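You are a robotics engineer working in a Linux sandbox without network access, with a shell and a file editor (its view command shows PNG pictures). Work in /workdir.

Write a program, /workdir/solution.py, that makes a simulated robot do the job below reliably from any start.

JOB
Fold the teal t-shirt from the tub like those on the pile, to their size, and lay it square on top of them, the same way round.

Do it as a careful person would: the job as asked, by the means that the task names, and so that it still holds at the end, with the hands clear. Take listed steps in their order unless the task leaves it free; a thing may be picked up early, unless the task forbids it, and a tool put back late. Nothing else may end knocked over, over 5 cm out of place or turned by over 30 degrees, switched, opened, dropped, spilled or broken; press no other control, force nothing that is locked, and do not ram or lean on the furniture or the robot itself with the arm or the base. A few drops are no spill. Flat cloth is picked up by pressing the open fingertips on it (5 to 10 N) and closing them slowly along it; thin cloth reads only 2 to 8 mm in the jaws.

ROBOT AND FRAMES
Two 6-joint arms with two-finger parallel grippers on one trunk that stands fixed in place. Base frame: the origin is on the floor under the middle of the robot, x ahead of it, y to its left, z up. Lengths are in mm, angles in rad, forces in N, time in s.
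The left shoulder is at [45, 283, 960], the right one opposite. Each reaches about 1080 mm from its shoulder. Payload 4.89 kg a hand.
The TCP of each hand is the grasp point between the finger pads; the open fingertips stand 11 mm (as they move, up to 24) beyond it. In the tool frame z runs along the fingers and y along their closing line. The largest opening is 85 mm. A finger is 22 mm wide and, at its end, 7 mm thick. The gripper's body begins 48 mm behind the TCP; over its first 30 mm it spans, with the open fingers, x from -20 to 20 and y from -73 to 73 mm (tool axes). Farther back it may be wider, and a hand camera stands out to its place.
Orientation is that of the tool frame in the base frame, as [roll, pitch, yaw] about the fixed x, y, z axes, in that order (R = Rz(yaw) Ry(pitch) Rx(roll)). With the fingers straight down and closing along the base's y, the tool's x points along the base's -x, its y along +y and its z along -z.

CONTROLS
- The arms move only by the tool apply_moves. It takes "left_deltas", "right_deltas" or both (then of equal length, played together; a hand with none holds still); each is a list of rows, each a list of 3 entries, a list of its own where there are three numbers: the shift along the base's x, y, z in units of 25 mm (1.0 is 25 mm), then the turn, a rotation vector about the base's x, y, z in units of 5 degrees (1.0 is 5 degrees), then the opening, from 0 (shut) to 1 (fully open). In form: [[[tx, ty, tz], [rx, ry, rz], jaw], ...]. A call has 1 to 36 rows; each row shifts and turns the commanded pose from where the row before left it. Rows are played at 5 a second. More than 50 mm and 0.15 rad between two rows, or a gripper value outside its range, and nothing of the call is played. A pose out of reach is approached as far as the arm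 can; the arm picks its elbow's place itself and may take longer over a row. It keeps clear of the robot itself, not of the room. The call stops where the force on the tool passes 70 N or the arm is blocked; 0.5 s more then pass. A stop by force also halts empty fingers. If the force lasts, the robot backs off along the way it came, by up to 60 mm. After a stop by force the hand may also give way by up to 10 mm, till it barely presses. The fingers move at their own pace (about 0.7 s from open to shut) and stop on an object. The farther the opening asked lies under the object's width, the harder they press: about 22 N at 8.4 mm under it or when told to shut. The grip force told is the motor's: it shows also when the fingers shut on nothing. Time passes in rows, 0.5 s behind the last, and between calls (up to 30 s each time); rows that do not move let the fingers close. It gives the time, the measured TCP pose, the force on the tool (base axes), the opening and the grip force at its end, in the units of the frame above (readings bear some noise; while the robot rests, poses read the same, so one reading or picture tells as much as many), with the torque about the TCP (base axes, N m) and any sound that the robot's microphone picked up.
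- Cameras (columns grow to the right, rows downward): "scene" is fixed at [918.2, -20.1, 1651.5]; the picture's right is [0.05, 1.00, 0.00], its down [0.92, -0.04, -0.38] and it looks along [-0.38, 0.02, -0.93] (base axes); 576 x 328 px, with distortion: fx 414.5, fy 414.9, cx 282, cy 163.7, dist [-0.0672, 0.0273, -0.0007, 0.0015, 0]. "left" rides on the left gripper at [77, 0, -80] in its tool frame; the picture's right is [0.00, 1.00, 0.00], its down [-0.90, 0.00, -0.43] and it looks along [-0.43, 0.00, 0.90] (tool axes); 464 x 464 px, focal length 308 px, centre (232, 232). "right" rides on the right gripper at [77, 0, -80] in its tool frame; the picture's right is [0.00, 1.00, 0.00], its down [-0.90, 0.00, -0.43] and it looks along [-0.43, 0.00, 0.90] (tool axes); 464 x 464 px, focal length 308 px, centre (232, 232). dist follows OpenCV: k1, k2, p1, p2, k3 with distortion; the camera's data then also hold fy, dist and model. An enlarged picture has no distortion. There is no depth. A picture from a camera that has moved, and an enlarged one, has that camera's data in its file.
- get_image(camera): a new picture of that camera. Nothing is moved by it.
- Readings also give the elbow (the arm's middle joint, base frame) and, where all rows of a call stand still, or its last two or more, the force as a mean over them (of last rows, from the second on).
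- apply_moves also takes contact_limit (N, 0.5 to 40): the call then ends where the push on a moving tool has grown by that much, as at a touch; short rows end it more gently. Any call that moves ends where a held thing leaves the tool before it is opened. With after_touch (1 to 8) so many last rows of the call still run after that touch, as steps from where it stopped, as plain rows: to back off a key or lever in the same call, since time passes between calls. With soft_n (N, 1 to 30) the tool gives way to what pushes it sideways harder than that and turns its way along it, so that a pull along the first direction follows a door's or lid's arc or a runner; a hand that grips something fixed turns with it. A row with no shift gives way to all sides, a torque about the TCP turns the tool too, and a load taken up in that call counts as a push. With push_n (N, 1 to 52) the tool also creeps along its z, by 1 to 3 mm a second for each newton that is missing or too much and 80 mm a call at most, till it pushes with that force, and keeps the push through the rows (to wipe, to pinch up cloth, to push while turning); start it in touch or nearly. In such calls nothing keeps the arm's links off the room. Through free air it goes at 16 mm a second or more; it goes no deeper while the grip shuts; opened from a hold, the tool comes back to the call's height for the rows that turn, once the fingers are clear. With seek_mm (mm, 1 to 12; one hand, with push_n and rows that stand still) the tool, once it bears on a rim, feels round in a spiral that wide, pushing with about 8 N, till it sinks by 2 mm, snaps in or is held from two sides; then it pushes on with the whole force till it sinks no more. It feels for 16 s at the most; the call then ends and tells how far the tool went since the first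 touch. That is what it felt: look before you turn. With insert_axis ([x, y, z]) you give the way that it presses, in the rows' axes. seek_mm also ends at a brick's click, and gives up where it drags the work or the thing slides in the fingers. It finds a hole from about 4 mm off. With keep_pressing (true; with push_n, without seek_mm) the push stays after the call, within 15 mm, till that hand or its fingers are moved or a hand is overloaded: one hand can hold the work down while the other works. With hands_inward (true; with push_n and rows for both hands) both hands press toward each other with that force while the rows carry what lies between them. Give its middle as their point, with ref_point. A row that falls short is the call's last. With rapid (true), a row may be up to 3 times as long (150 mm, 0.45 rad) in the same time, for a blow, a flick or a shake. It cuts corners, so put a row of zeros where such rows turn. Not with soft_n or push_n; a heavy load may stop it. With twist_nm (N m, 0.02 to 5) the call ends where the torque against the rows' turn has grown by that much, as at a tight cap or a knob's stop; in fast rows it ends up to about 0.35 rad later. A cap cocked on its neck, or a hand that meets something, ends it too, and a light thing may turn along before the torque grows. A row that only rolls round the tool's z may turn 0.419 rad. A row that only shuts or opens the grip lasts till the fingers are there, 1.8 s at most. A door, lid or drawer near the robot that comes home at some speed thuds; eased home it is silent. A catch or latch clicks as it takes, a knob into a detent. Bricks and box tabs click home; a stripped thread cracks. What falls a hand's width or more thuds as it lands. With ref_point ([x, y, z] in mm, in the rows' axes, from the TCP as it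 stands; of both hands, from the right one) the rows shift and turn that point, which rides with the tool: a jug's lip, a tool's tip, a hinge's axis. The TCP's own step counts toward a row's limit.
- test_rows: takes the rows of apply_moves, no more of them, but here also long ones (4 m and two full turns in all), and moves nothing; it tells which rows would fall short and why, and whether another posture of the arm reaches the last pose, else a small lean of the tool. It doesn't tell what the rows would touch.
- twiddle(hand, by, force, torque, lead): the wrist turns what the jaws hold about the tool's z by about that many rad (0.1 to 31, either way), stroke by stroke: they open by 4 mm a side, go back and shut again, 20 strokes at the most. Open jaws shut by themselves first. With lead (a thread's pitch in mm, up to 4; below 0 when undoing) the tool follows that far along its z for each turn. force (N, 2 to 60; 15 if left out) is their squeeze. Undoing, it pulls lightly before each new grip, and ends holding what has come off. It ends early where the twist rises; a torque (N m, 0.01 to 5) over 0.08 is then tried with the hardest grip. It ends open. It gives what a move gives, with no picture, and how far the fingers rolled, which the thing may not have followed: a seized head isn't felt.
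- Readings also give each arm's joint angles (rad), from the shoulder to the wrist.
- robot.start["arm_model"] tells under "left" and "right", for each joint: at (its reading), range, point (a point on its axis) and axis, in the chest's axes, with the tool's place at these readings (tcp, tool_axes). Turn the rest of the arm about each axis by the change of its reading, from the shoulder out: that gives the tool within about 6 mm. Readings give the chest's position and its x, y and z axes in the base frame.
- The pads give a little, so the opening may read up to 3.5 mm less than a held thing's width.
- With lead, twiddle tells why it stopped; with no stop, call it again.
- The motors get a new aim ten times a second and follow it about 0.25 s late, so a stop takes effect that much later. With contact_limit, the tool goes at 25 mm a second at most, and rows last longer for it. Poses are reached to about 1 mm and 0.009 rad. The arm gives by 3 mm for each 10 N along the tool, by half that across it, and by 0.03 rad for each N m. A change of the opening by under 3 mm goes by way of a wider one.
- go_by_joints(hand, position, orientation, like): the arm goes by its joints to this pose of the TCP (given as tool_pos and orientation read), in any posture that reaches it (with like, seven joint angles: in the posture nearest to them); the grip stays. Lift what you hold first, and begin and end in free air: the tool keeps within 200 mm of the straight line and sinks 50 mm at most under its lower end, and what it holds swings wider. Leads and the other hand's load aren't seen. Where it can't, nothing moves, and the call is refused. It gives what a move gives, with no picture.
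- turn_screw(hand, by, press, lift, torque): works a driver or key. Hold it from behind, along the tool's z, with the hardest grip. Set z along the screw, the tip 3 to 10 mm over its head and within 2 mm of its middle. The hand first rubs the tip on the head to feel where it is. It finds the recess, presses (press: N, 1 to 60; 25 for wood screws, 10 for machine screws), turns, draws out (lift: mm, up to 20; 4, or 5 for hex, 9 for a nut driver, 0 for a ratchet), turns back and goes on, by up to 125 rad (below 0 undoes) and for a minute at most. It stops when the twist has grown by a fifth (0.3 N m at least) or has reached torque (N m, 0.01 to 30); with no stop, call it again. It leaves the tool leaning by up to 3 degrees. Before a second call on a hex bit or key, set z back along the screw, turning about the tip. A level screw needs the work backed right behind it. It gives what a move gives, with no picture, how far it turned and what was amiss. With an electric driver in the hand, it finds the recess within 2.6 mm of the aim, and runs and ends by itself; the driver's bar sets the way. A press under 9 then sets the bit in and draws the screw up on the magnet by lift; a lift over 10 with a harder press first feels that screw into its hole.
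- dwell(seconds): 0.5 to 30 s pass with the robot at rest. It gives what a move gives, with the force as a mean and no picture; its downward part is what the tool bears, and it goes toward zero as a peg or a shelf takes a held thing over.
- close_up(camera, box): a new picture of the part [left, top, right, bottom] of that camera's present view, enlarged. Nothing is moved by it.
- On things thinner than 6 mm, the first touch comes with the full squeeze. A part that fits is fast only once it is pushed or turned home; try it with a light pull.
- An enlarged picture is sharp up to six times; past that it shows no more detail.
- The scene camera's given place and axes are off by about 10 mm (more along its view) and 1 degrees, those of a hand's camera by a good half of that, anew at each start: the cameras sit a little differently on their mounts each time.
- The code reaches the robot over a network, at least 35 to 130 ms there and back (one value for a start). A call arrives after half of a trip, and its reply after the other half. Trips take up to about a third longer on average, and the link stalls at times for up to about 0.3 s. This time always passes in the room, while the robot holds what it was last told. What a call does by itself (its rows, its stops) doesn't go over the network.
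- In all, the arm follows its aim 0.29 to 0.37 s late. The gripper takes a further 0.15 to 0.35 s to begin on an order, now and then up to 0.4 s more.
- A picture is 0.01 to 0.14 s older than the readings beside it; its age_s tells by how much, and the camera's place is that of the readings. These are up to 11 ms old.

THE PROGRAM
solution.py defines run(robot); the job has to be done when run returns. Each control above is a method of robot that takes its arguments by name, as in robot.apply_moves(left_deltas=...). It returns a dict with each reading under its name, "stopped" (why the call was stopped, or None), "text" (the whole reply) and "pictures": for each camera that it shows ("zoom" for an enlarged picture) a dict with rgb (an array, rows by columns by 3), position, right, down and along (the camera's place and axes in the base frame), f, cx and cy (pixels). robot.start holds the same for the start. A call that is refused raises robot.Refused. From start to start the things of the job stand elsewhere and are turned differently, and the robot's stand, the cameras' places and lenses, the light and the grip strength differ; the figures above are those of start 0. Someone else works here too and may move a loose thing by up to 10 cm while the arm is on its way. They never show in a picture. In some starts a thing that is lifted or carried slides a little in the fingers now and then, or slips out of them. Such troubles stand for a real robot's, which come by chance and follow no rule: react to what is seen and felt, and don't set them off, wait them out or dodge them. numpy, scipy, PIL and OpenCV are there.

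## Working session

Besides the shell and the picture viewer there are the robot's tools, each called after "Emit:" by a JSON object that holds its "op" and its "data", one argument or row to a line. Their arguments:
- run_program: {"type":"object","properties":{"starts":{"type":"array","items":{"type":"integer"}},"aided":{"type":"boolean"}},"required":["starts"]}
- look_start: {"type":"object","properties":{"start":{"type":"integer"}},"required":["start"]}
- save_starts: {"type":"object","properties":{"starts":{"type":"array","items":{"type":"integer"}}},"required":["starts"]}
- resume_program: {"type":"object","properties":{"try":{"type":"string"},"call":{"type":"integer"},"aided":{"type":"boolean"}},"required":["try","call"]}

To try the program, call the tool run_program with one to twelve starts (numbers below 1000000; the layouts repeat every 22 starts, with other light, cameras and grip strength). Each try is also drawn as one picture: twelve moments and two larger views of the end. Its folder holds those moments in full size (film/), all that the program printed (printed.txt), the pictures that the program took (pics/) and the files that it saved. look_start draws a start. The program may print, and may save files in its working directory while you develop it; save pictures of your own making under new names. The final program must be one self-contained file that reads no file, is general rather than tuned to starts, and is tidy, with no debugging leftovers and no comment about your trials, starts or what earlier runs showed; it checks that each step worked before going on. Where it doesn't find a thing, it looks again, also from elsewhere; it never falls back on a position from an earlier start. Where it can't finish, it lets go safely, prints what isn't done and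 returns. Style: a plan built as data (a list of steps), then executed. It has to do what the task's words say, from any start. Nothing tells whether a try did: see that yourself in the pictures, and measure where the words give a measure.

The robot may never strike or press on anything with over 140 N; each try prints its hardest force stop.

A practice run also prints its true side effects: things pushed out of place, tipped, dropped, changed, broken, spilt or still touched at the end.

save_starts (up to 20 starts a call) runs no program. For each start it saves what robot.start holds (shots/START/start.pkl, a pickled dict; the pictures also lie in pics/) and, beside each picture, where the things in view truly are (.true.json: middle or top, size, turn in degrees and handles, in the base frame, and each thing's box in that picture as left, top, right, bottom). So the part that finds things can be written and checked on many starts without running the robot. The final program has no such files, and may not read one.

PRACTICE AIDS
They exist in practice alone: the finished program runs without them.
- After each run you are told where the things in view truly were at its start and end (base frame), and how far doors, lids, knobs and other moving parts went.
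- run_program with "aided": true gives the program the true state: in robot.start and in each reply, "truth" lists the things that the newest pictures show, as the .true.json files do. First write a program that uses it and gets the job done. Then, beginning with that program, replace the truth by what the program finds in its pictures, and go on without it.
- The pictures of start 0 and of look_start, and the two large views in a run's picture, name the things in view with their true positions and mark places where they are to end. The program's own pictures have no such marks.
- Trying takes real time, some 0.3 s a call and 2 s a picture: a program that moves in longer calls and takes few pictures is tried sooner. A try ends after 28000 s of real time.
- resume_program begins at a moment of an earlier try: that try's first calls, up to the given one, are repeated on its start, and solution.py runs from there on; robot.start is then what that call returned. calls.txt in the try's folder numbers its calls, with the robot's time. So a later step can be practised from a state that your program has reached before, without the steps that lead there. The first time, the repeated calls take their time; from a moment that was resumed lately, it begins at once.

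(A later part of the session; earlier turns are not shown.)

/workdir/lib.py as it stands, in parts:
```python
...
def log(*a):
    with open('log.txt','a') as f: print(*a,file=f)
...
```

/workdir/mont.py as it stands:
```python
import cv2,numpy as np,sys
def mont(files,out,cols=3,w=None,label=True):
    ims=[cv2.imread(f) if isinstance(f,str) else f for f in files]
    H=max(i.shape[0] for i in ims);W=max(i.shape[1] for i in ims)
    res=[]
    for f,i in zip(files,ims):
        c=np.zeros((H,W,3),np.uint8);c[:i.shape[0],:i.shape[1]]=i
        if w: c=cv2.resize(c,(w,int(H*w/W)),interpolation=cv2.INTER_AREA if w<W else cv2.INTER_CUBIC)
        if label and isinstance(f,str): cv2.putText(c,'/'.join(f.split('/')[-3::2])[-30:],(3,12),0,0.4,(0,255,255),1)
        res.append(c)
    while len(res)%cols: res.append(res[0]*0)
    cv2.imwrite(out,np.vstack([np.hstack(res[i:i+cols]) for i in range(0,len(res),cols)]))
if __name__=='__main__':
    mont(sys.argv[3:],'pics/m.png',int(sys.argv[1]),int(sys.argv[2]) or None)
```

Emit:
{"op": "run_program", "data": {
  "starts": [1,2,3,6,17,18,19,20,15,14,8,12],
  "aided": true
}}

```text
start 1: the program ran to its end; ended at 80 s after 48 calls; force stops 0; side effects: none; picture: runs/009_start1/film.png
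truly, at the start (base frame, mm): teal t-shirt middle [772.0, 19.0, 777.0], its own corners (two of the hem, then the upper outer ends) [[745.0, -59.0, 742.0], [747.0, 28.0, 741.0], [875.0, 20.0, 741.0], [687.0, -21.0, 742.0]], the middle of its top edge [855.0, 87.0, 742.0], 16% lying open; washing tub middle [442.0, 89.0, 775.0], turned 10.0 degrees
truly, at the end (base frame, mm): teal t-shirt middle [746.0, 398.0, 745.0], its own corners (two of the hem, then the upper outer ends) [[549.0, 231.0, 741.0], [494.0, 544.0, 743.0], [843.0, 666.0, 749.0], [843.0, 189.0, 749.0]], the middle of its top edge [812.0, 395.0, 746.0], 80% lying open; washing tub middle [442.0, 89.0, 775.0], turned 10.0 degrees

start 2: the program ran to its end; ended at 80 s after 48 calls; force stops 0; side effects: none; picture: runs/009_start2/film.png
truly, at the start (base frame, mm): teal t-shirt middle [765.0, -29.0, 777.0], its own corners (two of the hem, then the upper outer ends) [[775.0, -112.0, 742.0], [739.0, -32.0, 741.0], [857.0, 16.0, 741.0], [705.0, -102.0, 742.0]], the middle of its top edge [810.0, 67.0, 742.0], 16% lying open; washing tub middle [480.0, 41.0, 775.0], turned 8.0 degrees
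truly, at the end (base frame, mm): teal t-shirt middle [603.0, 32.0, 784.0], its own corners (two of the hem, then the upper outer ends) [[544.0, 182.0, 742.0], [624.0, 182.0, 742.0], [554.0, -55.0, 771.0], [630.0, 8.0, 741.0]], the middle of its top edge [528.0, -126.0, 742.0], 23% lying open; washing tub middle [482.0, 36.0, 775.0], turned 7.0 degrees

start 3: the program ran to its end; ended at 79 s after 48 calls; force stops 0; side effects: none; picture: runs/009_start3/film.png
truly, at the start (base frame, mm): teal t-shirt middle [660.0, -15.0, 777.0], its own corners (two of the hem, then the upper outer ends) [[635.0, -94.0, 741.0], [635.0, -6.0, 741.0], [763.0, -12.0, 741.0], [575.0, -56.0, 742.0]], the middle of its top edge [741.0, 54.0, 742.0], 16% lying open; washing tub middle [415.0, 16.0, 775.0], turned 7.0 degrees
truly, at the end (base frame, mm): teal t-shirt middle [716.0, 499.0, 760.0], its own corners (two of the hem, then the upper outer ends) [[511.0, 556.0, 751.0], [572.0, 518.0, 769.0], [784.0, 550.0, 757.0], [843.0, 535.0, 748.0]], the middle of its top edge [650.0, 418.0, 746.0], 27% lying open; washing tub middle [415.0, 16.0, 775.0], turned 7.0 degrees

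start 6: the program ran to its end; ended at 79 s after 48 calls; force stops 0; side effects: none; picture: runs/009_start6/film.png
truly, at the start (base frame, mm): teal t-shirt middle [704.0, 50.0, 777.0], its own corners (two of the hem, then the upper outer ends) [[682.0, -30.0, 742.0], [679.0, 58.0, 741.0], [806.0, 57.0, 741.0], [621.0, 5.0, 742.0]], the middle of its top edge [782.0, 122.0, 742.0], 16% lying open; washing tub middle [405.0, 116.0, 775.0], turned 19.0 degrees
truly, at the end (base frame, mm): teal t-shirt middle [579.0, 632.0, 756.0], its own corners (two of the hem, then the upper outer ends) [[426.0, 609.0, 742.0], [480.0, 700.0, 768.0], [834.0, 668.0, 759.0], [475.0, 571.0, 753.0]], the middle of its top edge [621.0, 696.0, 742.0], 31% lying open; washing tub middle [405.0, 116.0, 775.0], turned 19.0 degrees

start 17: the program ran to its end; ended at 85 s after 48 calls; force stops 0; side effects: none; picture: runs/009_start17/film.png
truly, at the start (base frame, mm): teal t-shirt middle [744.0, 40.0, 777.0], its own corners (two of the hem, then the upper outer ends) [[719.0, -39.0, 742.0], [719.0, 49.0, 741.0], [847.0, 43.0, 741.0], [659.0, -1.0, 742.0]], the middle of its top edge [825.0, 109.0, 742.0], 16% lying open; washing tub middle [464.0, 128.0, 775.0], turned 15.0 degrees
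truly, at the end (base frame, mm): teal t-shirt middle [699.0, 399.0, 749.0], its own corners (two of the hem, then the upper outer ends) [[537.0, 334.0, 743.0], [535.0, 598.0, 741.0], [875.0, 530.0, 753.0], [746.0, 260.0, 741.0]], the middle of its top edge [813.0, 305.0, 773.0], 64% lying open; washing tub middle [464.0, 128.0, 775.0], turned 15.0 degrees

start 18: the program ran to its end; ended at 75 s after 48 calls; force stops 0; side effects: none; picture: runs/009_start18/film.png
truly, at the start (base frame, mm): teal t-shirt middle [778.0, 31.0, 777.0], its own corners (two of the hem, then the upper outer ends) [[783.0, -52.0, 741.0], [752.0, 30.0, 741.0], [873.0, 70.0, 741.0], [714.0, -37.0, 742.0]], the middle of its top edge [830.0, 124.0, 742.0], 16% lying open; washing tub middle [427.0, 89.0, 775.0], turned 19.0 degrees
truly, at the end (base frame, mm): teal t-shirt middle [761.0, 380.0, 752.0], its own corners (two of the hem, then the upper outer ends) [[526.0, 520.0, 752.0], [569.0, 454.0, 744.0], [819.0, 415.0, 753.0], [908.0, 501.0, 756.0]], the middle of its top edge [835.0, 255.0, 754.0], 45% lying open; washing tub middle [427.0, 89.0, 775.0], turned 19.0 degrees

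start 19: the program ran to its end; ended at 76 s after 48 calls; force stops 0; side effects: ts shirt is still touched; picture: runs/009_start19/film.png
truly, at the start (base frame, mm): teal t-shirt middle [737.0, -187.0, 777.0], its own corners (two of the hem, then the upper outer ends) [[734.0, -270.0, 741.0], [711.0, -185.0, 741.0], [835.0, -156.0, 741.0], [667.0, -250.0, 742.0]], the middle of its top edge [796.0, -98.0, 742.0], 16% lying open; washing tub middle [375.0, -73.0, 775.0], turned -36.0 degrees
truly, at the end (base frame, mm): teal t-shirt middle [549.0, -188.0, 862.0], its own corners (two of the hem, then the upper outer ends) [[526.0, -30.0, 747.0], [643.0, -65.0, 742.0], [500.0, -232.0, 882.0], [603.0, -286.0, 777.0]], the middle of its top edge [548.0, -269.0, 1059.0], 17% lying open; washing tub middle [375.0, -73.0, 775.0], turned -36.0 degrees

start 20: the program ran to its end; ended at 79 s after 48 calls; force stops 0; side effects: none; picture: runs/009_start20/film.png
truly, at the start (base frame, mm): teal t-shirt middle [784.0, -93.0, 777.0], its own corners (two of the hem, then the upper outer ends) [[779.0, -176.0, 741.0], [757.0, -90.0, 741.0], [882.0, -64.0, 741.0], [712.0, -154.0, 742.0]], the middle of its top edge [845.0, -5.0, 742.0], 16% lying open; washing tub middle [423.0, 6.0, 775.0], turned -19.0 degrees
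truly, at the end (base frame, mm): teal t-shirt middle [702.0, 292.0, 748.0], its own corners (two of the hem, then the upper outer ends) [[554.0, 253.0, 742.0], [536.0, 506.0, 742.0], [867.0, 454.0, 760.0], [675.0, 97.0, 743.0]], the middle of its top edge [829.0, 195.0, 766.0], 71% lying open; washing tub middle [423.0, 6.0, 775.0], turned -19.0 degrees

start 15: the program ran to its end; ended at 81 s after 48 calls; force stops 0; side effects: none; picture: runs/009_start15/film.png
truly, at the start (base frame, mm): teal t-shirt middle [783.0, 72.0, 777.0], its own corners (two of the hem, then the upper outer ends) [[775.0, -11.0, 741.0], [757.0, 75.0, 741.0], [883.0, 96.0, 741.0], [709.0, 13.0, 742.0]], the middle of its top edge [848.0, 156.0, 743.0], 16% lying open; washing tub middle [408.0, 139.0, 775.0], turned 2.0 degrees
truly, at the end (base frame, mm): teal t-shirt middle [598.0, 709.0, 765.0], its own corners (two of the hem, then the upper outer ends) [[384.0, 641.0, 742.0], [494.0, 790.0, 783.0], [855.0, 755.0, 755.0], [484.0, 708.0, 741.0]], the middle of its top edge [658.0, 629.0, 743.0], 37% lying open; washing tub middle [408.0, 139.0, 775.0], turned 2.0 degrees

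start 14: the program ran to its end; ended at 83 s after 48 calls; force stops 0; side effects: none; picture: runs/009_start14/film.png
truly, at the start (base frame, mm): teal t-shirt middle [787.0, 100.0, 777.0], its own corners (two of the hem, then the upper outer ends) [[796.0, 17.0, 742.0], [761.0, 98.0, 741.0], [880.0, 144.0, 741.0], [726.0, 28.0, 742.0]], the middle of its top edge [834.0, 196.0, 742.0], 16% lying open; washing tub middle [420.0, 151.0, 775.0], turned 11.0 degrees
truly, at the end (base frame, mm): teal t-shirt middle [741.0, 707.0, 762.0], its own corners (two of the hem, then the upper outer ends) [[494.0, 737.0, 757.0], [613.0, 767.0, 783.0], [783.0, 672.0, 787.0], [780.0, 759.0, 786.0]], the middle of its top edge [750.0, 645.0, 766.0], 25% lying open; washing tub middle [420.0, 151.0, 775.0], turned 11.0 degrees

start 8: the program ran to its end; ended at 21 s after 10 calls; force stops 0; side effects: none; picture: runs/009_start8/film.png
truly, at the start (base frame, mm): teal t-shirt middle [702.0, 300.0, 777.0], its own corners (two of the hem, then the upper outer ends) [[685.0, 219.0, 742.0], [677.0, 307.0, 741.0], [805.0, 313.0, 741.0], [622.0, 252.0, 742.0]], the middle of its top edge [777.0, 376.0, 743.0], 16% lying open; washing tub middle [412.0, 339.0, 775.0], turned -22.0 degrees
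truly, at the end (base frame, mm): teal t-shirt middle [702.0, 300.0, 777.0], its own corners (two of the hem, then the upper outer ends) [[685.0, 219.0, 742.0], [677.0, 307.0, 741.0], [805.0, 313.0, 741.0], [622.0, 252.0, 742.0]], the middle of its top edge [777.0, 376.0, 743.0], 16% lying open; washing tub middle [413.0, 337.0, 775.0], turned -22.0 degrees

start 12: the program ran to its end; ended at 21 s after 10 calls; force stops 0; side effects: none; picture: runs/009_start12/film.png
truly, at the start (base frame, mm): teal t-shirt middle [703.0, 311.0, 777.0], its own corners (two of the hem, then the upper outer ends) [[693.0, 228.0, 741.0], [677.0, 314.0, 741.0], [803.0, 333.0, 741.0], [628.0, 254.0, 742.0]], the middle of its top edge [770.0, 394.0, 742.0], 16% lying open; washing tub middle [486.0, 401.0, 775.0], turned 0.0 degrees
truly, at the end (base frame, mm): teal t-shirt middle [703.0, 311.0, 777.0], its own corners (two of the hem, then the upper outer ends) [[693.0, 228.0, 741.0], [677.0, 314.0, 741.0], [803.0, 333.0, 741.0], [628.0, 254.0, 742.0]], the middle of its top edge [770.0, 394.0, 742.0], 16% lying open; washing tub middle [489.0, 400.0, 775.0], turned 0.0 degrees
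```

```bash
cd /workdir; cut -c1-330 runs/009_start1/log.txt; head -qn1 runs/009*/log.txt; cut -c1-250 runs/009_start12/log.txt
```

```text
1 Tue Dec 22 04:45:56 2026
#1 t=1.9 real=2 n=6 l=[772, 19, 959] F=[-0.3, -0.2, 0.3] w=59.2 g=0.0 r=[480, 15, 1198] F=[-0.3, -0.1, -0.2] w=85.0 g=0.0  ([[745, -59, 742], [747, 28, 741], [875, 20, 741], [687, -21, 742], [855, 87, 742]], 869.0, 0.16)
#2 t=3.7 real=21 n=5 l=[772, 19, 835] F=[-0.6, -0.3, 0.4] w=59.2 g=0.0  ([[745, -59, 741], [747, 28, 741], [875, 20, 741], [687, -21, 742], [855, 87, 743]], 841.0, 0.16)
#3 t=7.4 real=103 n=4 l=[772, 19, 835] F=[0.3, 0.3, -0.8] w=5.8 g=22.2  ([[745, -60, 742], [747, 28, 741], [875, 20, 741], [687, -21, 742], [855, 88, 744]], 843.0, 0.16)
#4 t=12.2 real=187 n=20 l=[700, 88, 1520] F=[0.5, -0.1, -0.8] w=5.8 g=22.7  ([[784, 22, 1350], [719, 53, 1383], [779, 104, 1233], [747, -8, 1247], [689, 80, 1243]], 1544.0, 0.1)
#6 t=14.0 real=215 n=5 r=[599, -116, 1198] F=[0.5, 0.1, -0.1] w=85.0 g=0.1  ([[784, 22, 1350], [720, 54, 1383], [780, 106, 1233], [749, -7, 1247], [691, 80, 1242]], 1544.0, 0.1)
tip [ 693.   32. 1248.] len 271.9000000000001
#8 t=15.6 real=243 n=3 r=[628, -58, 1249] F=[-0.3, 0.5, 0.4] w=85.0 g=0.0  ([[785, 23, 1350], [720, 54, 1383], [779, 106, 1233], [749, -7, 1247], [691, 81, 1242]], 1544.0, 0.1)
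#10 t=17.4 real=276 n=5 r=[698, 39, 1248] F=[0.3, 0.2, 0.5] w=85.0 g=0.1  ([[785, 22, 1351], [723, 57, 1383], [783, 115, 1235], [762, 7, 1245], [699, 95, 1243]], 1544.0, 0.09)
#12 t=22.2 real=351 n=4 r=[698, 39, 1247] F=[-0.2, 0.1, -0.3] w=3.0 g=33.7  ([[785, 30, 1348], [722, 65, 1382], [794, 121, 1239], [737, 47, 1239], [706, 106, 1243]], 1544.0, 0.08)
#14 t=24.9 real=394 n=9 r=[610, -32, 1400] F=[0.0, -0.1, -0.8] w=3.0 g=33.7 l=[569, 162, 1400] F=[-0.3, -0.2, -0.5] w=5.8 g=21.7  ([[617, 120, 1205], [562, 106, 1260], [573, 195, 1098], [633, -33, 1372], [623, 11, 1245]], 1430.0, 0.14)
#15 t=27.4 real=432 n=4 l=[570, 162, 1400] F=[0.9, 0.0, 0.5] w=85.5 g=0.0  ([[641, -60, 1048], [613, -29, 887], [646, -75, 983], [634, -32, 1372], [677, -53, 1261]], 1426.0, 0.11)
#16 t=31.3 real=475 n=16 l=[472, 67, 1068] F=[-0.3, 0.4, -0.5] w=85.5 g=0.2 r=[700, 89, 1521] F=[-0.2, 0.0, -1.4] w=3.0 g=33.7  ([[741, 101, 1178], [727, 140, 1021], [749, 96, 1110], [729, 96, 1502], [771, 81, 1392]], 1548.0, 0.1)
#18 t=33.2 real=492 n=5 l=[521, 234, 1067] F=[-0.4, 0.2, 0.9] w=85.5 g=0.1  ([[739, 102, 1178], [717, 141, 1021], [746, 98, 1110], [729, 96, 1502], [771, 83, 1391]], 1548.0, 0.11)
tip [ 713.  143. 1048.] len 472.5
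#20 t=34.9 real=509 n=3 l=[618, 198, 1050] F=[0.8, -0.3, -0.6] w=85.5 g=0.1  ([[740, 100, 1178], [721, 141, 1021], [748, 96, 1110], [729, 95, 1502], [772, 82, 1392]], 1548.0, 0.1)
#22 t=36.7 real=530 n=5 l=[720, 139, 1047] F=[-0.9, -0.5, -1.1] w=85.5 g=0.0  ([[741, 100, 1178], [732, 134, 1022], [749, 96, 1110], [729, 95, 1502], [772, 82, 1392]], 1548.0, 0.1)
#24 t=43.1 real=604 n=4 l=[721, 140, 1047] F=[0.2, 0.0, 0.3] w=2.1 g=12.1  ([[743, 99, 1178], [764, 127, 1031], [751, 96, 1110], [728, 96, 1501], [773, 85, 1392]], 1548.0, 0.1)
diag 476.7576428333372
#26 t=46.9 real=654 n=15 l=[521, 597, 1199] F=[-0.4, 0.5, -0.6] w=2.1 g=11.8 r=[520, 130, 1199] F=[-0.4, -0.1, -0.7] w=3.0 g=33.8  ([[557, 386, 905], [538, 591, 1159], [522, 428, 871], [544, 128, 1166], [543, 194, 1034]], 1224.0, 0.25)
#30 t=50.7 real=707 n=14 l=[840, 597, 780] F=[0.1, -0.2, 0.2] w=2.1 g=11.6 r=[840, 130, 781] F=[-0.6, -0.3, 0.2] w=3.0 g=34.1  ([[584, 390, 741], [854, 583, 741], [536, 420, 743], [870, 137, 747], [702, 186, 742]], 807.0, 0.47)
#31 t=53.2 real=735 n=4 l=[840, 597, 780] F=[-0.8, -0.2, -0.8] w=51.3 g=0.1  ([[584, 390, 742], [845, 569, 743], [536, 420, 743], [870, 137, 747], [702, 186, 742]], 807.0, 0.47)
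#32 t=55.6 real=764 n=8 l=[599, 420, 1250] F=[-1.2, 0.0, 0.4] w=85.0 g=0.1  ([[584, 389, 742], [843, 576, 742], [536, 420, 743], [871, 136, 747], [703, 186, 742]], 807.0, 0.47)
S2 [536. 420. 743.] -54.48549073871313
#35 t=58.9 real=800 n=12 l=[546, 406, 775] F=[-0.9, 0.1, 0.8] w=42.5 g=0.1  ([[584, 389, 742], [843, 576, 742], [536, 420, 743], [871, 136, 747], [703, 186, 742]], 807.0, 0.47)
#36 t=63.0 real=849 n=9 l=[547, 407, 766] F=[1.3, 1.3, 6.6] w=2.5 g=33.4  ([[583, 389, 741], [842, 576, 742], [539, 418, 744], [871, 136, 747], [703, 186, 742]], 807.0, 0.47)
#37 t=67.3 real=903 n=18 l=[419, 629, 1266] F=[0.1, -0.7, 0.3] w=2.5 g=34.2 r=[420, 210, 1270] F=[0.4, 0.2, -0.6] w=3.0 g=33.6  ([[458, 215, 888], [446, 549, 862], [415, 635, 1240], [429, 215, 1227], [394, 369, 1187]], 1295.0, 0.16)
   err {'left': 4.5, 'right': 0.6}
#39 t=69.7 real=928 n=8 l=[418, 659, 1266] F=[-0.8, -3.5, 0.8] w=2.5 g=33.7 r=[421, 179, 1269] F=[-0.6, 3.3, -0.6] w=3.0 g=33.4 stopped in row 5 (left hand): the force on the tool changed by as much as was asked; the commanded pose now lies on the row's line, as far along as the tool got stopped in row 5 (left hand): the force o
   err {'left': 39.6, 'right': 39.4}
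#43 t=74.3 real=984 n=18 l=[839, 656, 781] F=[0.8, -1.4, -0.3] w=2.5 g=33.7 r=[840, 184, 782] F=[0.6, 1.6, -0.2] w=3.0 g=33.8  ([[540, 231, 742], [500, 545, 743], [837, 658, 755], [839, 190, 747], [819, 370, 748]], 805.0, 0.76)
#44 t=76.8 real=1009 n=4 l=[840, 656, 781] F=[-0.4, 0.3, 0.9] w=51.0 g=0.0 r=[840, 183, 781] F=[-0.9, 0.4, 1.0] w=50.9 g=0.1  ([[549, 231, 741], [494, 544, 743], [845, 666, 753], [843, 189, 749], [812, 395, 746]], 779.0, 0.8)
#45 t=79.4 real=1022 n=9 l=[620, 418, 1280] F=[0.3, -0.4, 0.3] w=85.1 g=0.1 r=[549, -65, 1100] F=[0.2, 0.2, 0.7] w=50.9 g=0.0  ([[549, 231, 741], [494, 544, 743], [843, 666, 749], [843, 189, 749], [812, 395, 746]], 779.0, 0.8)
1 Tue Dec 22 04:45:56 2026
12 Tue Dec 22 04:46:41 2026
14 Tue Dec 22 04:46:39 2026
15 Tue Dec 22 04:46:39 2026
17 Tue Dec 22 04:45:57 2026
18 Tue Dec 22 04:45:57 2026
19 Tue Dec 22 04:45:56 2026
2 Tue Dec 22 04:45:56 2026
20 Tue Dec 22 04:46:39 2026
3 Tue Dec 22 04:46:40 2026
6 Tue Dec 22 04:46:37 2026
8 Tue Dec 22 04:45:57 2026
12 Tue Dec 22 04:46:41 2026
#1 t=2.4 real=2 n=8 l=[485, 493, 790] F=[0.3, 0.5, -0.6] w=42.4 g=0.0  ([[693, 228, 741], [677, 314, 741], [803, 333, 741], [628, 254, 742], [770, 394, 742]], 869.0, 0.16)
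#3 t=4.8 real=22 n=4 l=[485, 493, 790] F=[-0.2, -0.3, -0.7] w=2.6 g=22.2  ([[693, 228, 741], [677, 314, 741], [803, 333, 741], [628, 254, 742], [770, 394, 742]], 869.0, 0.16)
#4 t=10.6 real=41 n=25 l=[885, 773, 790] F=[-1.0, 0.5, 0.8] w=3.1 g=22.5  ([[693, 228, 741], [677, 314, 741], [803, 333, 741], [628, 254, 742], [770, 394, 742]], 869.0, 0.16)
[{'name': 'teal t-shirt', 'centre': [703.0, 311.0, 777.0], 'corners': [[610.0, 312.0, 747.0], [632.0, 211.0, 758.0], [817.0, 332.0, 746.0], [782.0, 398.0, 755.0]], 'top_z': 869.0, 'own_corners': [[693.0, 228.0, 741.0], [677.0, 314.0, 741.0], [803.0, 
#7 t=16.7 real=63 n=25 l=[487, 493, 790] F=[0.6, 1.2, 0.2] w=3.1 g=22.3  ([[693, 228, 741], [677, 314, 741], [803, 333, 741], [628, 254, 742], [770, 394, 742]], 869.0, 0.16)
[{'name': 'teal t-shirt', 'centre': [703.0, 311.0, 777.0], 'corners': [[611.0, 312.0, 748.0], [632.0, 211.0, 758.0], [817.0, 332.0, 746.0], [782.0, 398.0, 755.0]], 'top_z': 869.0, 'own_corners': [[693.0, 228.0, 741.0], [677.0, 314.0, 741.0], [803.0, 
#9 t=19.0 real=72 n=4 l=[487, 493, 790] F=[-0.6, 0.0, -0.3] w=42.9 g=0.1  ([[693, 228, 741], [677, 314, 741], [803, 333, 741], [628, 254, 742], [770, 394, 742]], 869.0, 0.16)
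#10 t=21.3 real=74 n=7 l=[486, 492, 1000] F=[-0.6, 1.1, 0.2] w=42.9 g=0.1  ([[693, 228, 741], [677, 314, 741], [803, 333, 741], [628, 254, 742], [770, 394, 742]], 869.0, 0.16)
```

```bash
cd /workdir; python3 - <<'EOF'
from mont import *
import glob,re
fs=[]
for s in [1,17,20,18,3,6,15,14,2,19]:
    l=sorted(glob.glob(f'runs/009_start{s}/pics/*_left.png'))
    fs+= [l[-3],l[-1]]
    t=open(f'runs/009_start{s}/log.txt').read().split('\n')
    print(s)
    for x in t:
        if re.match(r'#(12|16|24|30|36|39) ',x): print('  ',x[:4],re.findall(r'[lr]=\[.*?\]|w=\S+',x),x[x.rfind('([['):])
        elif re.match('tip|REACH',x): print('  ',x[:80])
mont(fs,'pics/m.png',4,400)
EOF
```

```text
1
   tip [ 693.   32. 1248.] len 271.9000000000001
   #12  ['r=[698, 39, 1247]', 'w=3.0'] ([[785, 30, 1348], [722, 65, 1382], [794, 121, 1239], [737, 47, 1239], [706, 106, 1243]], 1544.0, 0.08)
   #16  ['l=[472, 67, 1068]', 'w=85.5', 'r=[700, 89, 1521]', 'w=3.0'] ([[741, 101, 1178], [727, 140, 1021], [749, 96, 1110], [729, 96, 1502], [771, 81, 1392]], 1548.0, 0.1)
   tip [ 713.  143. 1048.] len 472.5
   #24  ['l=[721, 140, 1047]', 'w=2.1'] ([[743, 99, 1178], [764, 127, 1031], [751, 96, 1110], [728, 96, 1501], [773, 85, 1392]], 1548.0, 0.1)
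   #30  ['l=[840, 597, 780]', 'w=2.1', 'r=[840, 130, 781]', 'w=3.0'] ([[584, 390, 741], [854, 583, 741], [536, 420, 743], [870, 137, 747], [702, 186, 742]], 807.0, 0.47)
   #36  ['l=[547, 407, 766]', 'w=2.5'] ([[583, 389, 741], [842, 576, 742], [539, 418, 744], [871, 136, 747], [703, 186, 742]], 807.0, 0.47)
   #39  ['l=[418, 659, 1266]', 'w=2.5', 'r=[421, 179, 1269]', 'w=3.0'] ([[463, 237, 891], [442, 558, 883], [414, 666, 1241], [432, 186, 1224], [410, 368, 1219]], 1293.0, 0.14)
17
   tip [ 692.   94. 1240.] len 282.0
   #12  ['r=[694, 100, 1241]', 'w=2.1'] ([[781, 71, 1343], [717, 98, 1383], [745, 170, 1224], [760, 36, 1247], [683, 138, 1246]], 1544.0, 0.1)
   #16  ['l=[475, 93, 1069]', 'w=84.9', 'r=[700, 129, 1521]', 'w=2.1'] ([[690, 160, 1092], [703, 143, 1029], [775, 193, 1224], [785, 191, 1404], [736, 143, 1494]], 1545.0, 0.08)
   tip [ 711.  152. 1052.] len 468.5999999999999
   #24  ['l=[720, 150, 1054]', 'w=3.3'] ([[689, 170, 1092], [714, 151, 1037], [776, 192, 1224], [785, 191, 1403], [736, 143, 1493]], 1545.0, 0.08)
   #30  ['l=[841, 632, 781]', 'w=3.3', 'r=[840, 173, 781]', 'w=2.1'] ([[816, 631, 781], [831, 643, 770], [608, 398, 746], [856, 335, 742], [816, 200, 750]], 817.0, 0.43)
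   #36  ['l=[619, 389, 766]', 'w=6.8'] ([[797, 632, 756], [817, 634, 741], [610, 395, 746], [857, 335, 743], [816, 199, 750]], 799.0, 0.45)
   #39  ['l=[420, 664, 1268]', 'w=2.2', 'r=[419, 249, 1271]', 'w=2.1'] ([[451, 314, 824], [441, 604, 881], [418, 665, 1242], [449, 253, 1108], [420, 324, 1252]], 1285.0, 0.12)
   REACH right [16, 17, 18] [809. 254. 798.] (array([ 0.54789684,  1.41632198,  0. 
20
   tip [ 700.  -19. 1248.] len 272.4000000000001
   #12  ['r=[705, -13, 1248]', 'w=4.6'] ([[780, -44, 1341], [714, -30, 1394], [747, 59, 1228], [764, -62, 1251], [723, 8, 1251]], 1544.0, 0.09)
   #16  ['l=[470, 5, 1068]', 'w=85.1', 'r=[700, 6, 1520]', 'w=4.6'] ([[792, 62, 1119], [671, 77, 1078], [785, 4, 1338], [734, -6, 1412], [719, 27, 1518]], 1561.0, 0.09)
   tip [ 681.   67. 1112.] len 407.79999999999995
   #24  ['l=[688, 63, 1111]', 'w=4.5'] ([[798, 53, 1119], [675, 71, 1079], [788, 1, 1340], [735, -7, 1412], [718, 27, 1518]], 1561.0, 0.07)
   #30  ['l=[839, 481, 780]', 'w=4.5', 'r=[839, 80, 780]', 'w=4.6'] ([[763, 498, 742], [818, 505, 765], [678, 208, 745], [757, 99, 741], [849, 96, 759]], 818.0, 0.3)
   #36  ['l=[692, 200, 766]', 'w=2.7'] ([[762, 497, 742], [821, 499, 748], [681, 207, 749], [758, 98, 741], [849, 97, 759]], 807.0, 0.31)
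   #39  ['l=[418, 547, 1267]', 'w=2.7', 'r=[418, 122, 1270]', 'w=1.8'] ([[474, 237, 810], [441, 496, 878], [414, 552, 1247], [431, 116, 1053], [418, 219, 1261]], 1289.0, 0.11)
18
   tip [ 694.   68. 1248.] len 271.4000000000001
   #12  ['r=[698, 75, 1249]', 'w=2.5'] ([[787, 34, 1347], [730, 55, 1395], [721, 145, 1231], [757, -2, 1256], [711, 92, 1252]], 1543.0, 0.1)
   #16  ['l=[471, 67, 1067]', 'w=85.3', 'r=[700, 88, 1520]', 'w=2.5'] ([[689, 132, 1085], [656, 157, 1127], [721, 95, 1357], [722, 75, 1268], [713, 106, 1520]], 1557.0, 0.08)
   tip [ 688.  137. 1104.] len 415.70000000000005
   #24  ['l=[695, 132, 1105]', 'w=3.3'] ([[691, 134, 1085], [658, 149, 1127], [720, 91, 1358], [722, 71, 1269], [713, 106, 1520]], 1556.0, 0.07)
   #30  ['l=[841, 569, 781]', 'w=3.3', 'r=[840, 160, 781]', 'w=2.5'] ([[833, 579, 767], [845, 572, 825], [670, 223, 747], [624, 297, 741], [849, 174, 766]], 825.0, 0.35)
   #36  ['l=[641, 289, 766]', 'w=3.1'] ([[831, 558, 747], [832, 577, 799], [671, 220, 745], [628, 295, 745], [849, 174, 766]], 810.0, 0.36)
   #39  ['l=[417, 611, 1267]', 'w=3.1', 'r=[413, 221, 1264]', 'w=2.5'] ([[456, 526, 897], [467, 452, 924], [416, 438, 1222], [412, 617, 1242], [421, 260, 1264]], 1288.0, 0.1)
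   REACH right [17, 18] [832. 226. 785.] (array([ 0.50479823,  1.43919989,  0.     
3
   tip [ 676.  -38. 1240.] len 282.5999999999999
   #12  ['r=[679, -31, 1240]', 'w=1.6'] ([[778, -56, 1355], [717, -18, 1390], [785, 39, 1241], [744, -87, 1250], [699, -1, 1246]], 1549.0, 0.1)
   #16  ['l=[470, 15, 1071]', 'w=84.9', 'r=[700, 16, 1520]', 'w=1.6'] ([[674, 32, 1012], [672, 29, 1027], [739, 17, 1277], [732, -16, 1240], [727, 34, 1518]], 1528.0, 0.07)
   tip [732.  50. 996.] len 523.8
   #24  ['l=[739, 47, 995]', 'w=2.2'] ([[720, 24, 1009], [714, 24, 1024], [749, 13, 1278], [743, -17, 1241], [728, 34, 1517]], 1528.0, 0.06)
   #30  ['l=[841, 550, 779]', 'w=2.2', 'r=[838, 32, 781]', 'w=1.6'] ([[813, 550, 746], [790, 532, 759], [635, 190, 748], [692, 272, 741], [850, 57, 752]], 822.0, 0.39)
   #36  ['l=[702, 255, 768]', 'w=6.8'] ([[790, 544, 746], [763, 527, 756], [643, 207, 749], [693, 269, 749], [852, 57, 752]], 776.0, 0.43)
   #39  ['l=[505, 536, 1158]', 'w=5.9', 'r=[530, 36, 1167]', 'w=0.0'] ([[469, 539, 752], [475, 508, 835], [475, 560, 1083], [499, 546, 1136], [505, 460, 901]], 1151.0, 0.1)
6
   tip [ 694.   94. 1240.] len 277.29999999999995
   #12  ['r=[698, 100, 1241]', 'w=4.5'] ([[792, 61, 1341], [725, 81, 1381], [747, 169, 1222], [777, 33, 1245], [709, 114, 1241]], 1539.0, 0.1)
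   #16  ['l=[473, 86, 1065]', 'w=85.3', 'r=[700, 116, 1521]', 'w=4.5'] ([[764, 151, 1148], [687, 150, 1119], [756, 135, 1352], [722, 104, 1409], [710, 130, 1518]], 1561.0, 0.08)
   tip [ 682.  176. 1140.] len 380.9000000000001
   #24  ['l=[689, 173, 1141]', 'w=6.6'] ([[767, 147, 1148], [705, 164, 1124], [756, 132, 1352], [722, 103, 1410], [710, 130, 1519]], 1561.0, 0.07)
   #30  ['l=[839, 578, 779]', 'w=6.6', 'r=[839, 204, 778]', 'w=4.5'] ([[724, 589, 742], [841, 574, 754], [660, 278, 747], [762, 198, 742], [845, 213, 764]], 814.0, 0.33)
   #36  ['l=[674, 271, 766]', 'w=2.3'] ([[724, 590, 742], [831, 568, 747], [665, 274, 746], [763, 198, 742], [844, 213, 765]], 810.0, 0.34)
   #39  ['l=[447, 677, 1225]', 'w=2.3', 'r=[464, 164, 1227]', 'w=0.0'] ([[411, 625, 742], [416, 728, 806], [444, 681, 1203], [447, 576, 754], [526, 671, 954]], 1213.0, 0.11)
15
   tip [ 692.  117. 1240.] len 278.79999999999995
   #12  ['r=[696, 124, 1241]', 'w=4.4'] ([[798, 105, 1352], [731, 111, 1392], [737, 179, 1227], [781, 64, 1253], [690, 113, 1255]], 1542.0, 0.1)
   #16  ['l=[472, 102, 1068]', 'w=85.0', 'r=[700, 140, 1520]', 'w=3.6'] ([[743, 205, 1077], [674, 178, 1041], [770, 237, 1312], [766, 143, 1366], [690, 152, 1538]], 1544.0, 0.07)
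   REACH left [3, 4, 5] [ 504.  233. 1068.] (array([-0.19675756, -0.08005224,  0.  
   tip [ 688.  174. 1060.] len 460.0999999999999
   #24  ['l=[695, 171, 1059]', 'w=3.1'] ([[744, 203, 1077], [672, 186, 1044], [771, 236, 1312], [766, 142, 1366], [690, 152, 1538]], 1544.0, 0.07)
   #30  ['l=[838, 640, 781]', 'w=3.1', 'r=[841, 189, 780]', 'w=3.6'] ([[636, 595, 742], [823, 666, 784], [684, 368, 743], [708, 228, 742], [851, 204, 798]], 823.0, 0.46)
   #36  ['l=[694, 356, 768]', 'w=3.3'] ([[629, 585, 742], [832, 650, 743], [682, 366, 742], [708, 227, 742], [852, 204, 798]], 805.0, 0.47)
   #39  ['l=[420, 748, 1266]', 'w=2.9', 'r=[420, 188, 1271]', 'w=0.6'] ([[379, 675, 742], [486, 790, 865], [416, 755, 1237], [476, 694, 752], [490, 645, 1027]], 1261.0, 0.11)
14
   tip [ 695.  126. 1224.] len 294.9000000000001
   #12  ['r=[697, 133, 1223]', 'w=1.4'] ([[786, 125, 1327], [722, 114, 1383], [697, 188, 1217], [765, 65, 1235], [706, 134, 1241]], 1534.0, 0.1)
   #16  ['l=[474, 110, 1065]', 'w=85.2', 'r=[699, 152, 1520]', 'w=1.4'] ([[683, 171, 1011], [700, 144, 1059], [681, 137, 1336], [744, 160, 1211], [726, 154, 1497]], 1537.0, 0.08)
   REACH left [3, 4, 5] [ 503.  242. 1067.] (array([-0.22393007, -0.09054523,  0.  
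   tip [ 692.  182. 1044.] len 476.29999999999995
   #24  ['l=[699, 180, 1042]', 'w=3.3'] ([[695, 176, 1010], [702, 145, 1058], [677, 138, 1337], [744, 150, 1211], [724, 153, 1498]], 1537.0, 0.07)
   #30  ['l=[840, 662, 780]', 'w=3.3', 'r=[841, 191, 781]', 'w=0.4'] ([[822, 674, 755], [811, 665, 742], [493, 469, 741], [571, 563, 741], [564, 371, 742]], 811.0, 0.31)
   #36  ['l=[572, 547, 770]', 'w=4.2'] ([[815, 668, 742], [800, 662, 742], [497, 490, 741], [567, 569, 742], [557, 374, 742]], 794.0, 0.31)
   #39  ['l=[418, 761, 1268]', 'w=3.6', 'r=[419, 202, 1268]', 'w=0.4'] ([[403, 810, 876], [445, 828, 981], [389, 711, 1190], [384, 748, 1201], [446, 668, 1126]], 1265.0, 0.1)
2
   tip [ 702.   24. 1240.] len 278.0999999999999
   #12  ['r=[709, 29, 1240]', 'w=3.6'] ([[783, 4, 1332], [722, -1, 1391], [725, 95, 1226], [776, -38, 1248], [703, 21, 1250]], 1538.0, 0.1)
   #16  ['l=[468, 30, 1068]', 'w=85.4', 'r=[701, 41, 1520]', 'w=3.6'] ([[787, 57, 1077], [710, 77, 1089], [679, 39, 1366], [693, -5, 1348], [696, 34, 1532]], 1556.0, 0.09)
   tip [ 726.   77. 1108.] len 412.20000000000005
   #24  ['l=[734, 71, 1108]', 'w=7.2'] ([[798, 45, 1080], [737, 68, 1094], [693, 34, 1363], [694, -6, 1348], [696, 34, 1532]], 1555.0, 0.07)
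   #30  ['l=[840, 519, 780]', 'w=7.2', 'r=[840, 112, 780]', 'w=3.6'] ([[822, 534, 761], [837, 522, 766], [740, 254, 746], [723, 189, 745], [842, 115, 794]], 833.0, 0.27)
   #36  ['l=[750, 243, 768]', 'w=4.4'] ([[823, 536, 762], [856, 516, 752], [743, 254, 757], [725, 207, 749], [841, 116, 795]], 828.0, 0.29)
   #39  ['l=[497, 569, 1185]', 'w=0.0', 'r=[508, 80, 1191]', 'w=1.7'] ([[498, 155, 742], [540, 181, 742], [478, 68, 1007], [508, 62, 985], [517, 92, 1206]], 1220.0, 0.08)
19
   tip [ 704.  -13. 1240.] len 280.5
   #12  ['r=[709, -6, 1242]', 'w=3.4'] ([[780, -56, 1343], [716, -40, 1397], [730, 56, 1230], [757, -92, 1253], [715, 2, 1252]], 1545.0, 0.1)
   #16  ['l=[471, 1, 1070]', 'w=85.4', 'r=[700, -1, 1520]', 'w=3.4'] ([[767, -9, 1097], [727, 39, 1098], [704, 3, 1364], [685, -33, 1375], [708, 8, 1528]], 1552.0, 0.09)
   tip [ 676.   70. 1124.] len 396.0
   #24  ['l=[684, 67, 1124]', 'w=4.7'] ([[763, -15, 1097], [739, 36, 1098], [703, 2, 1364], [684, -34, 1375], [708, 9, 1528]], 1551.0, 0.08)
   #30  ['l=[839, 396, 780]', 'w=4.7', 'r=[841, 4, 780]', 'w=3.4'] ([[749, 415, 752], [821, 373, 753], [677, 74, 746], [729, 26, 741], [848, 17, 777]], 825.0, 0.35)
   #36  ['l=[693, 68, 766]', 'w=2.5'] ([[748, 415, 752], [812, 370, 751], [679, 73, 745], [730, 24, 741], [848, 17, 778]], 816.0, 0.36)
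   #39  ['l=[430, 523, 1252]', 'w=0.0', 'r=[433, -25, 1258]', 'w=1.6'] ([[508, -27, 796], [431, 22, 780], [414, -44, 1054], [508, -60, 1079], [436, 3, 1252]], 1278.0, 0.08)
```

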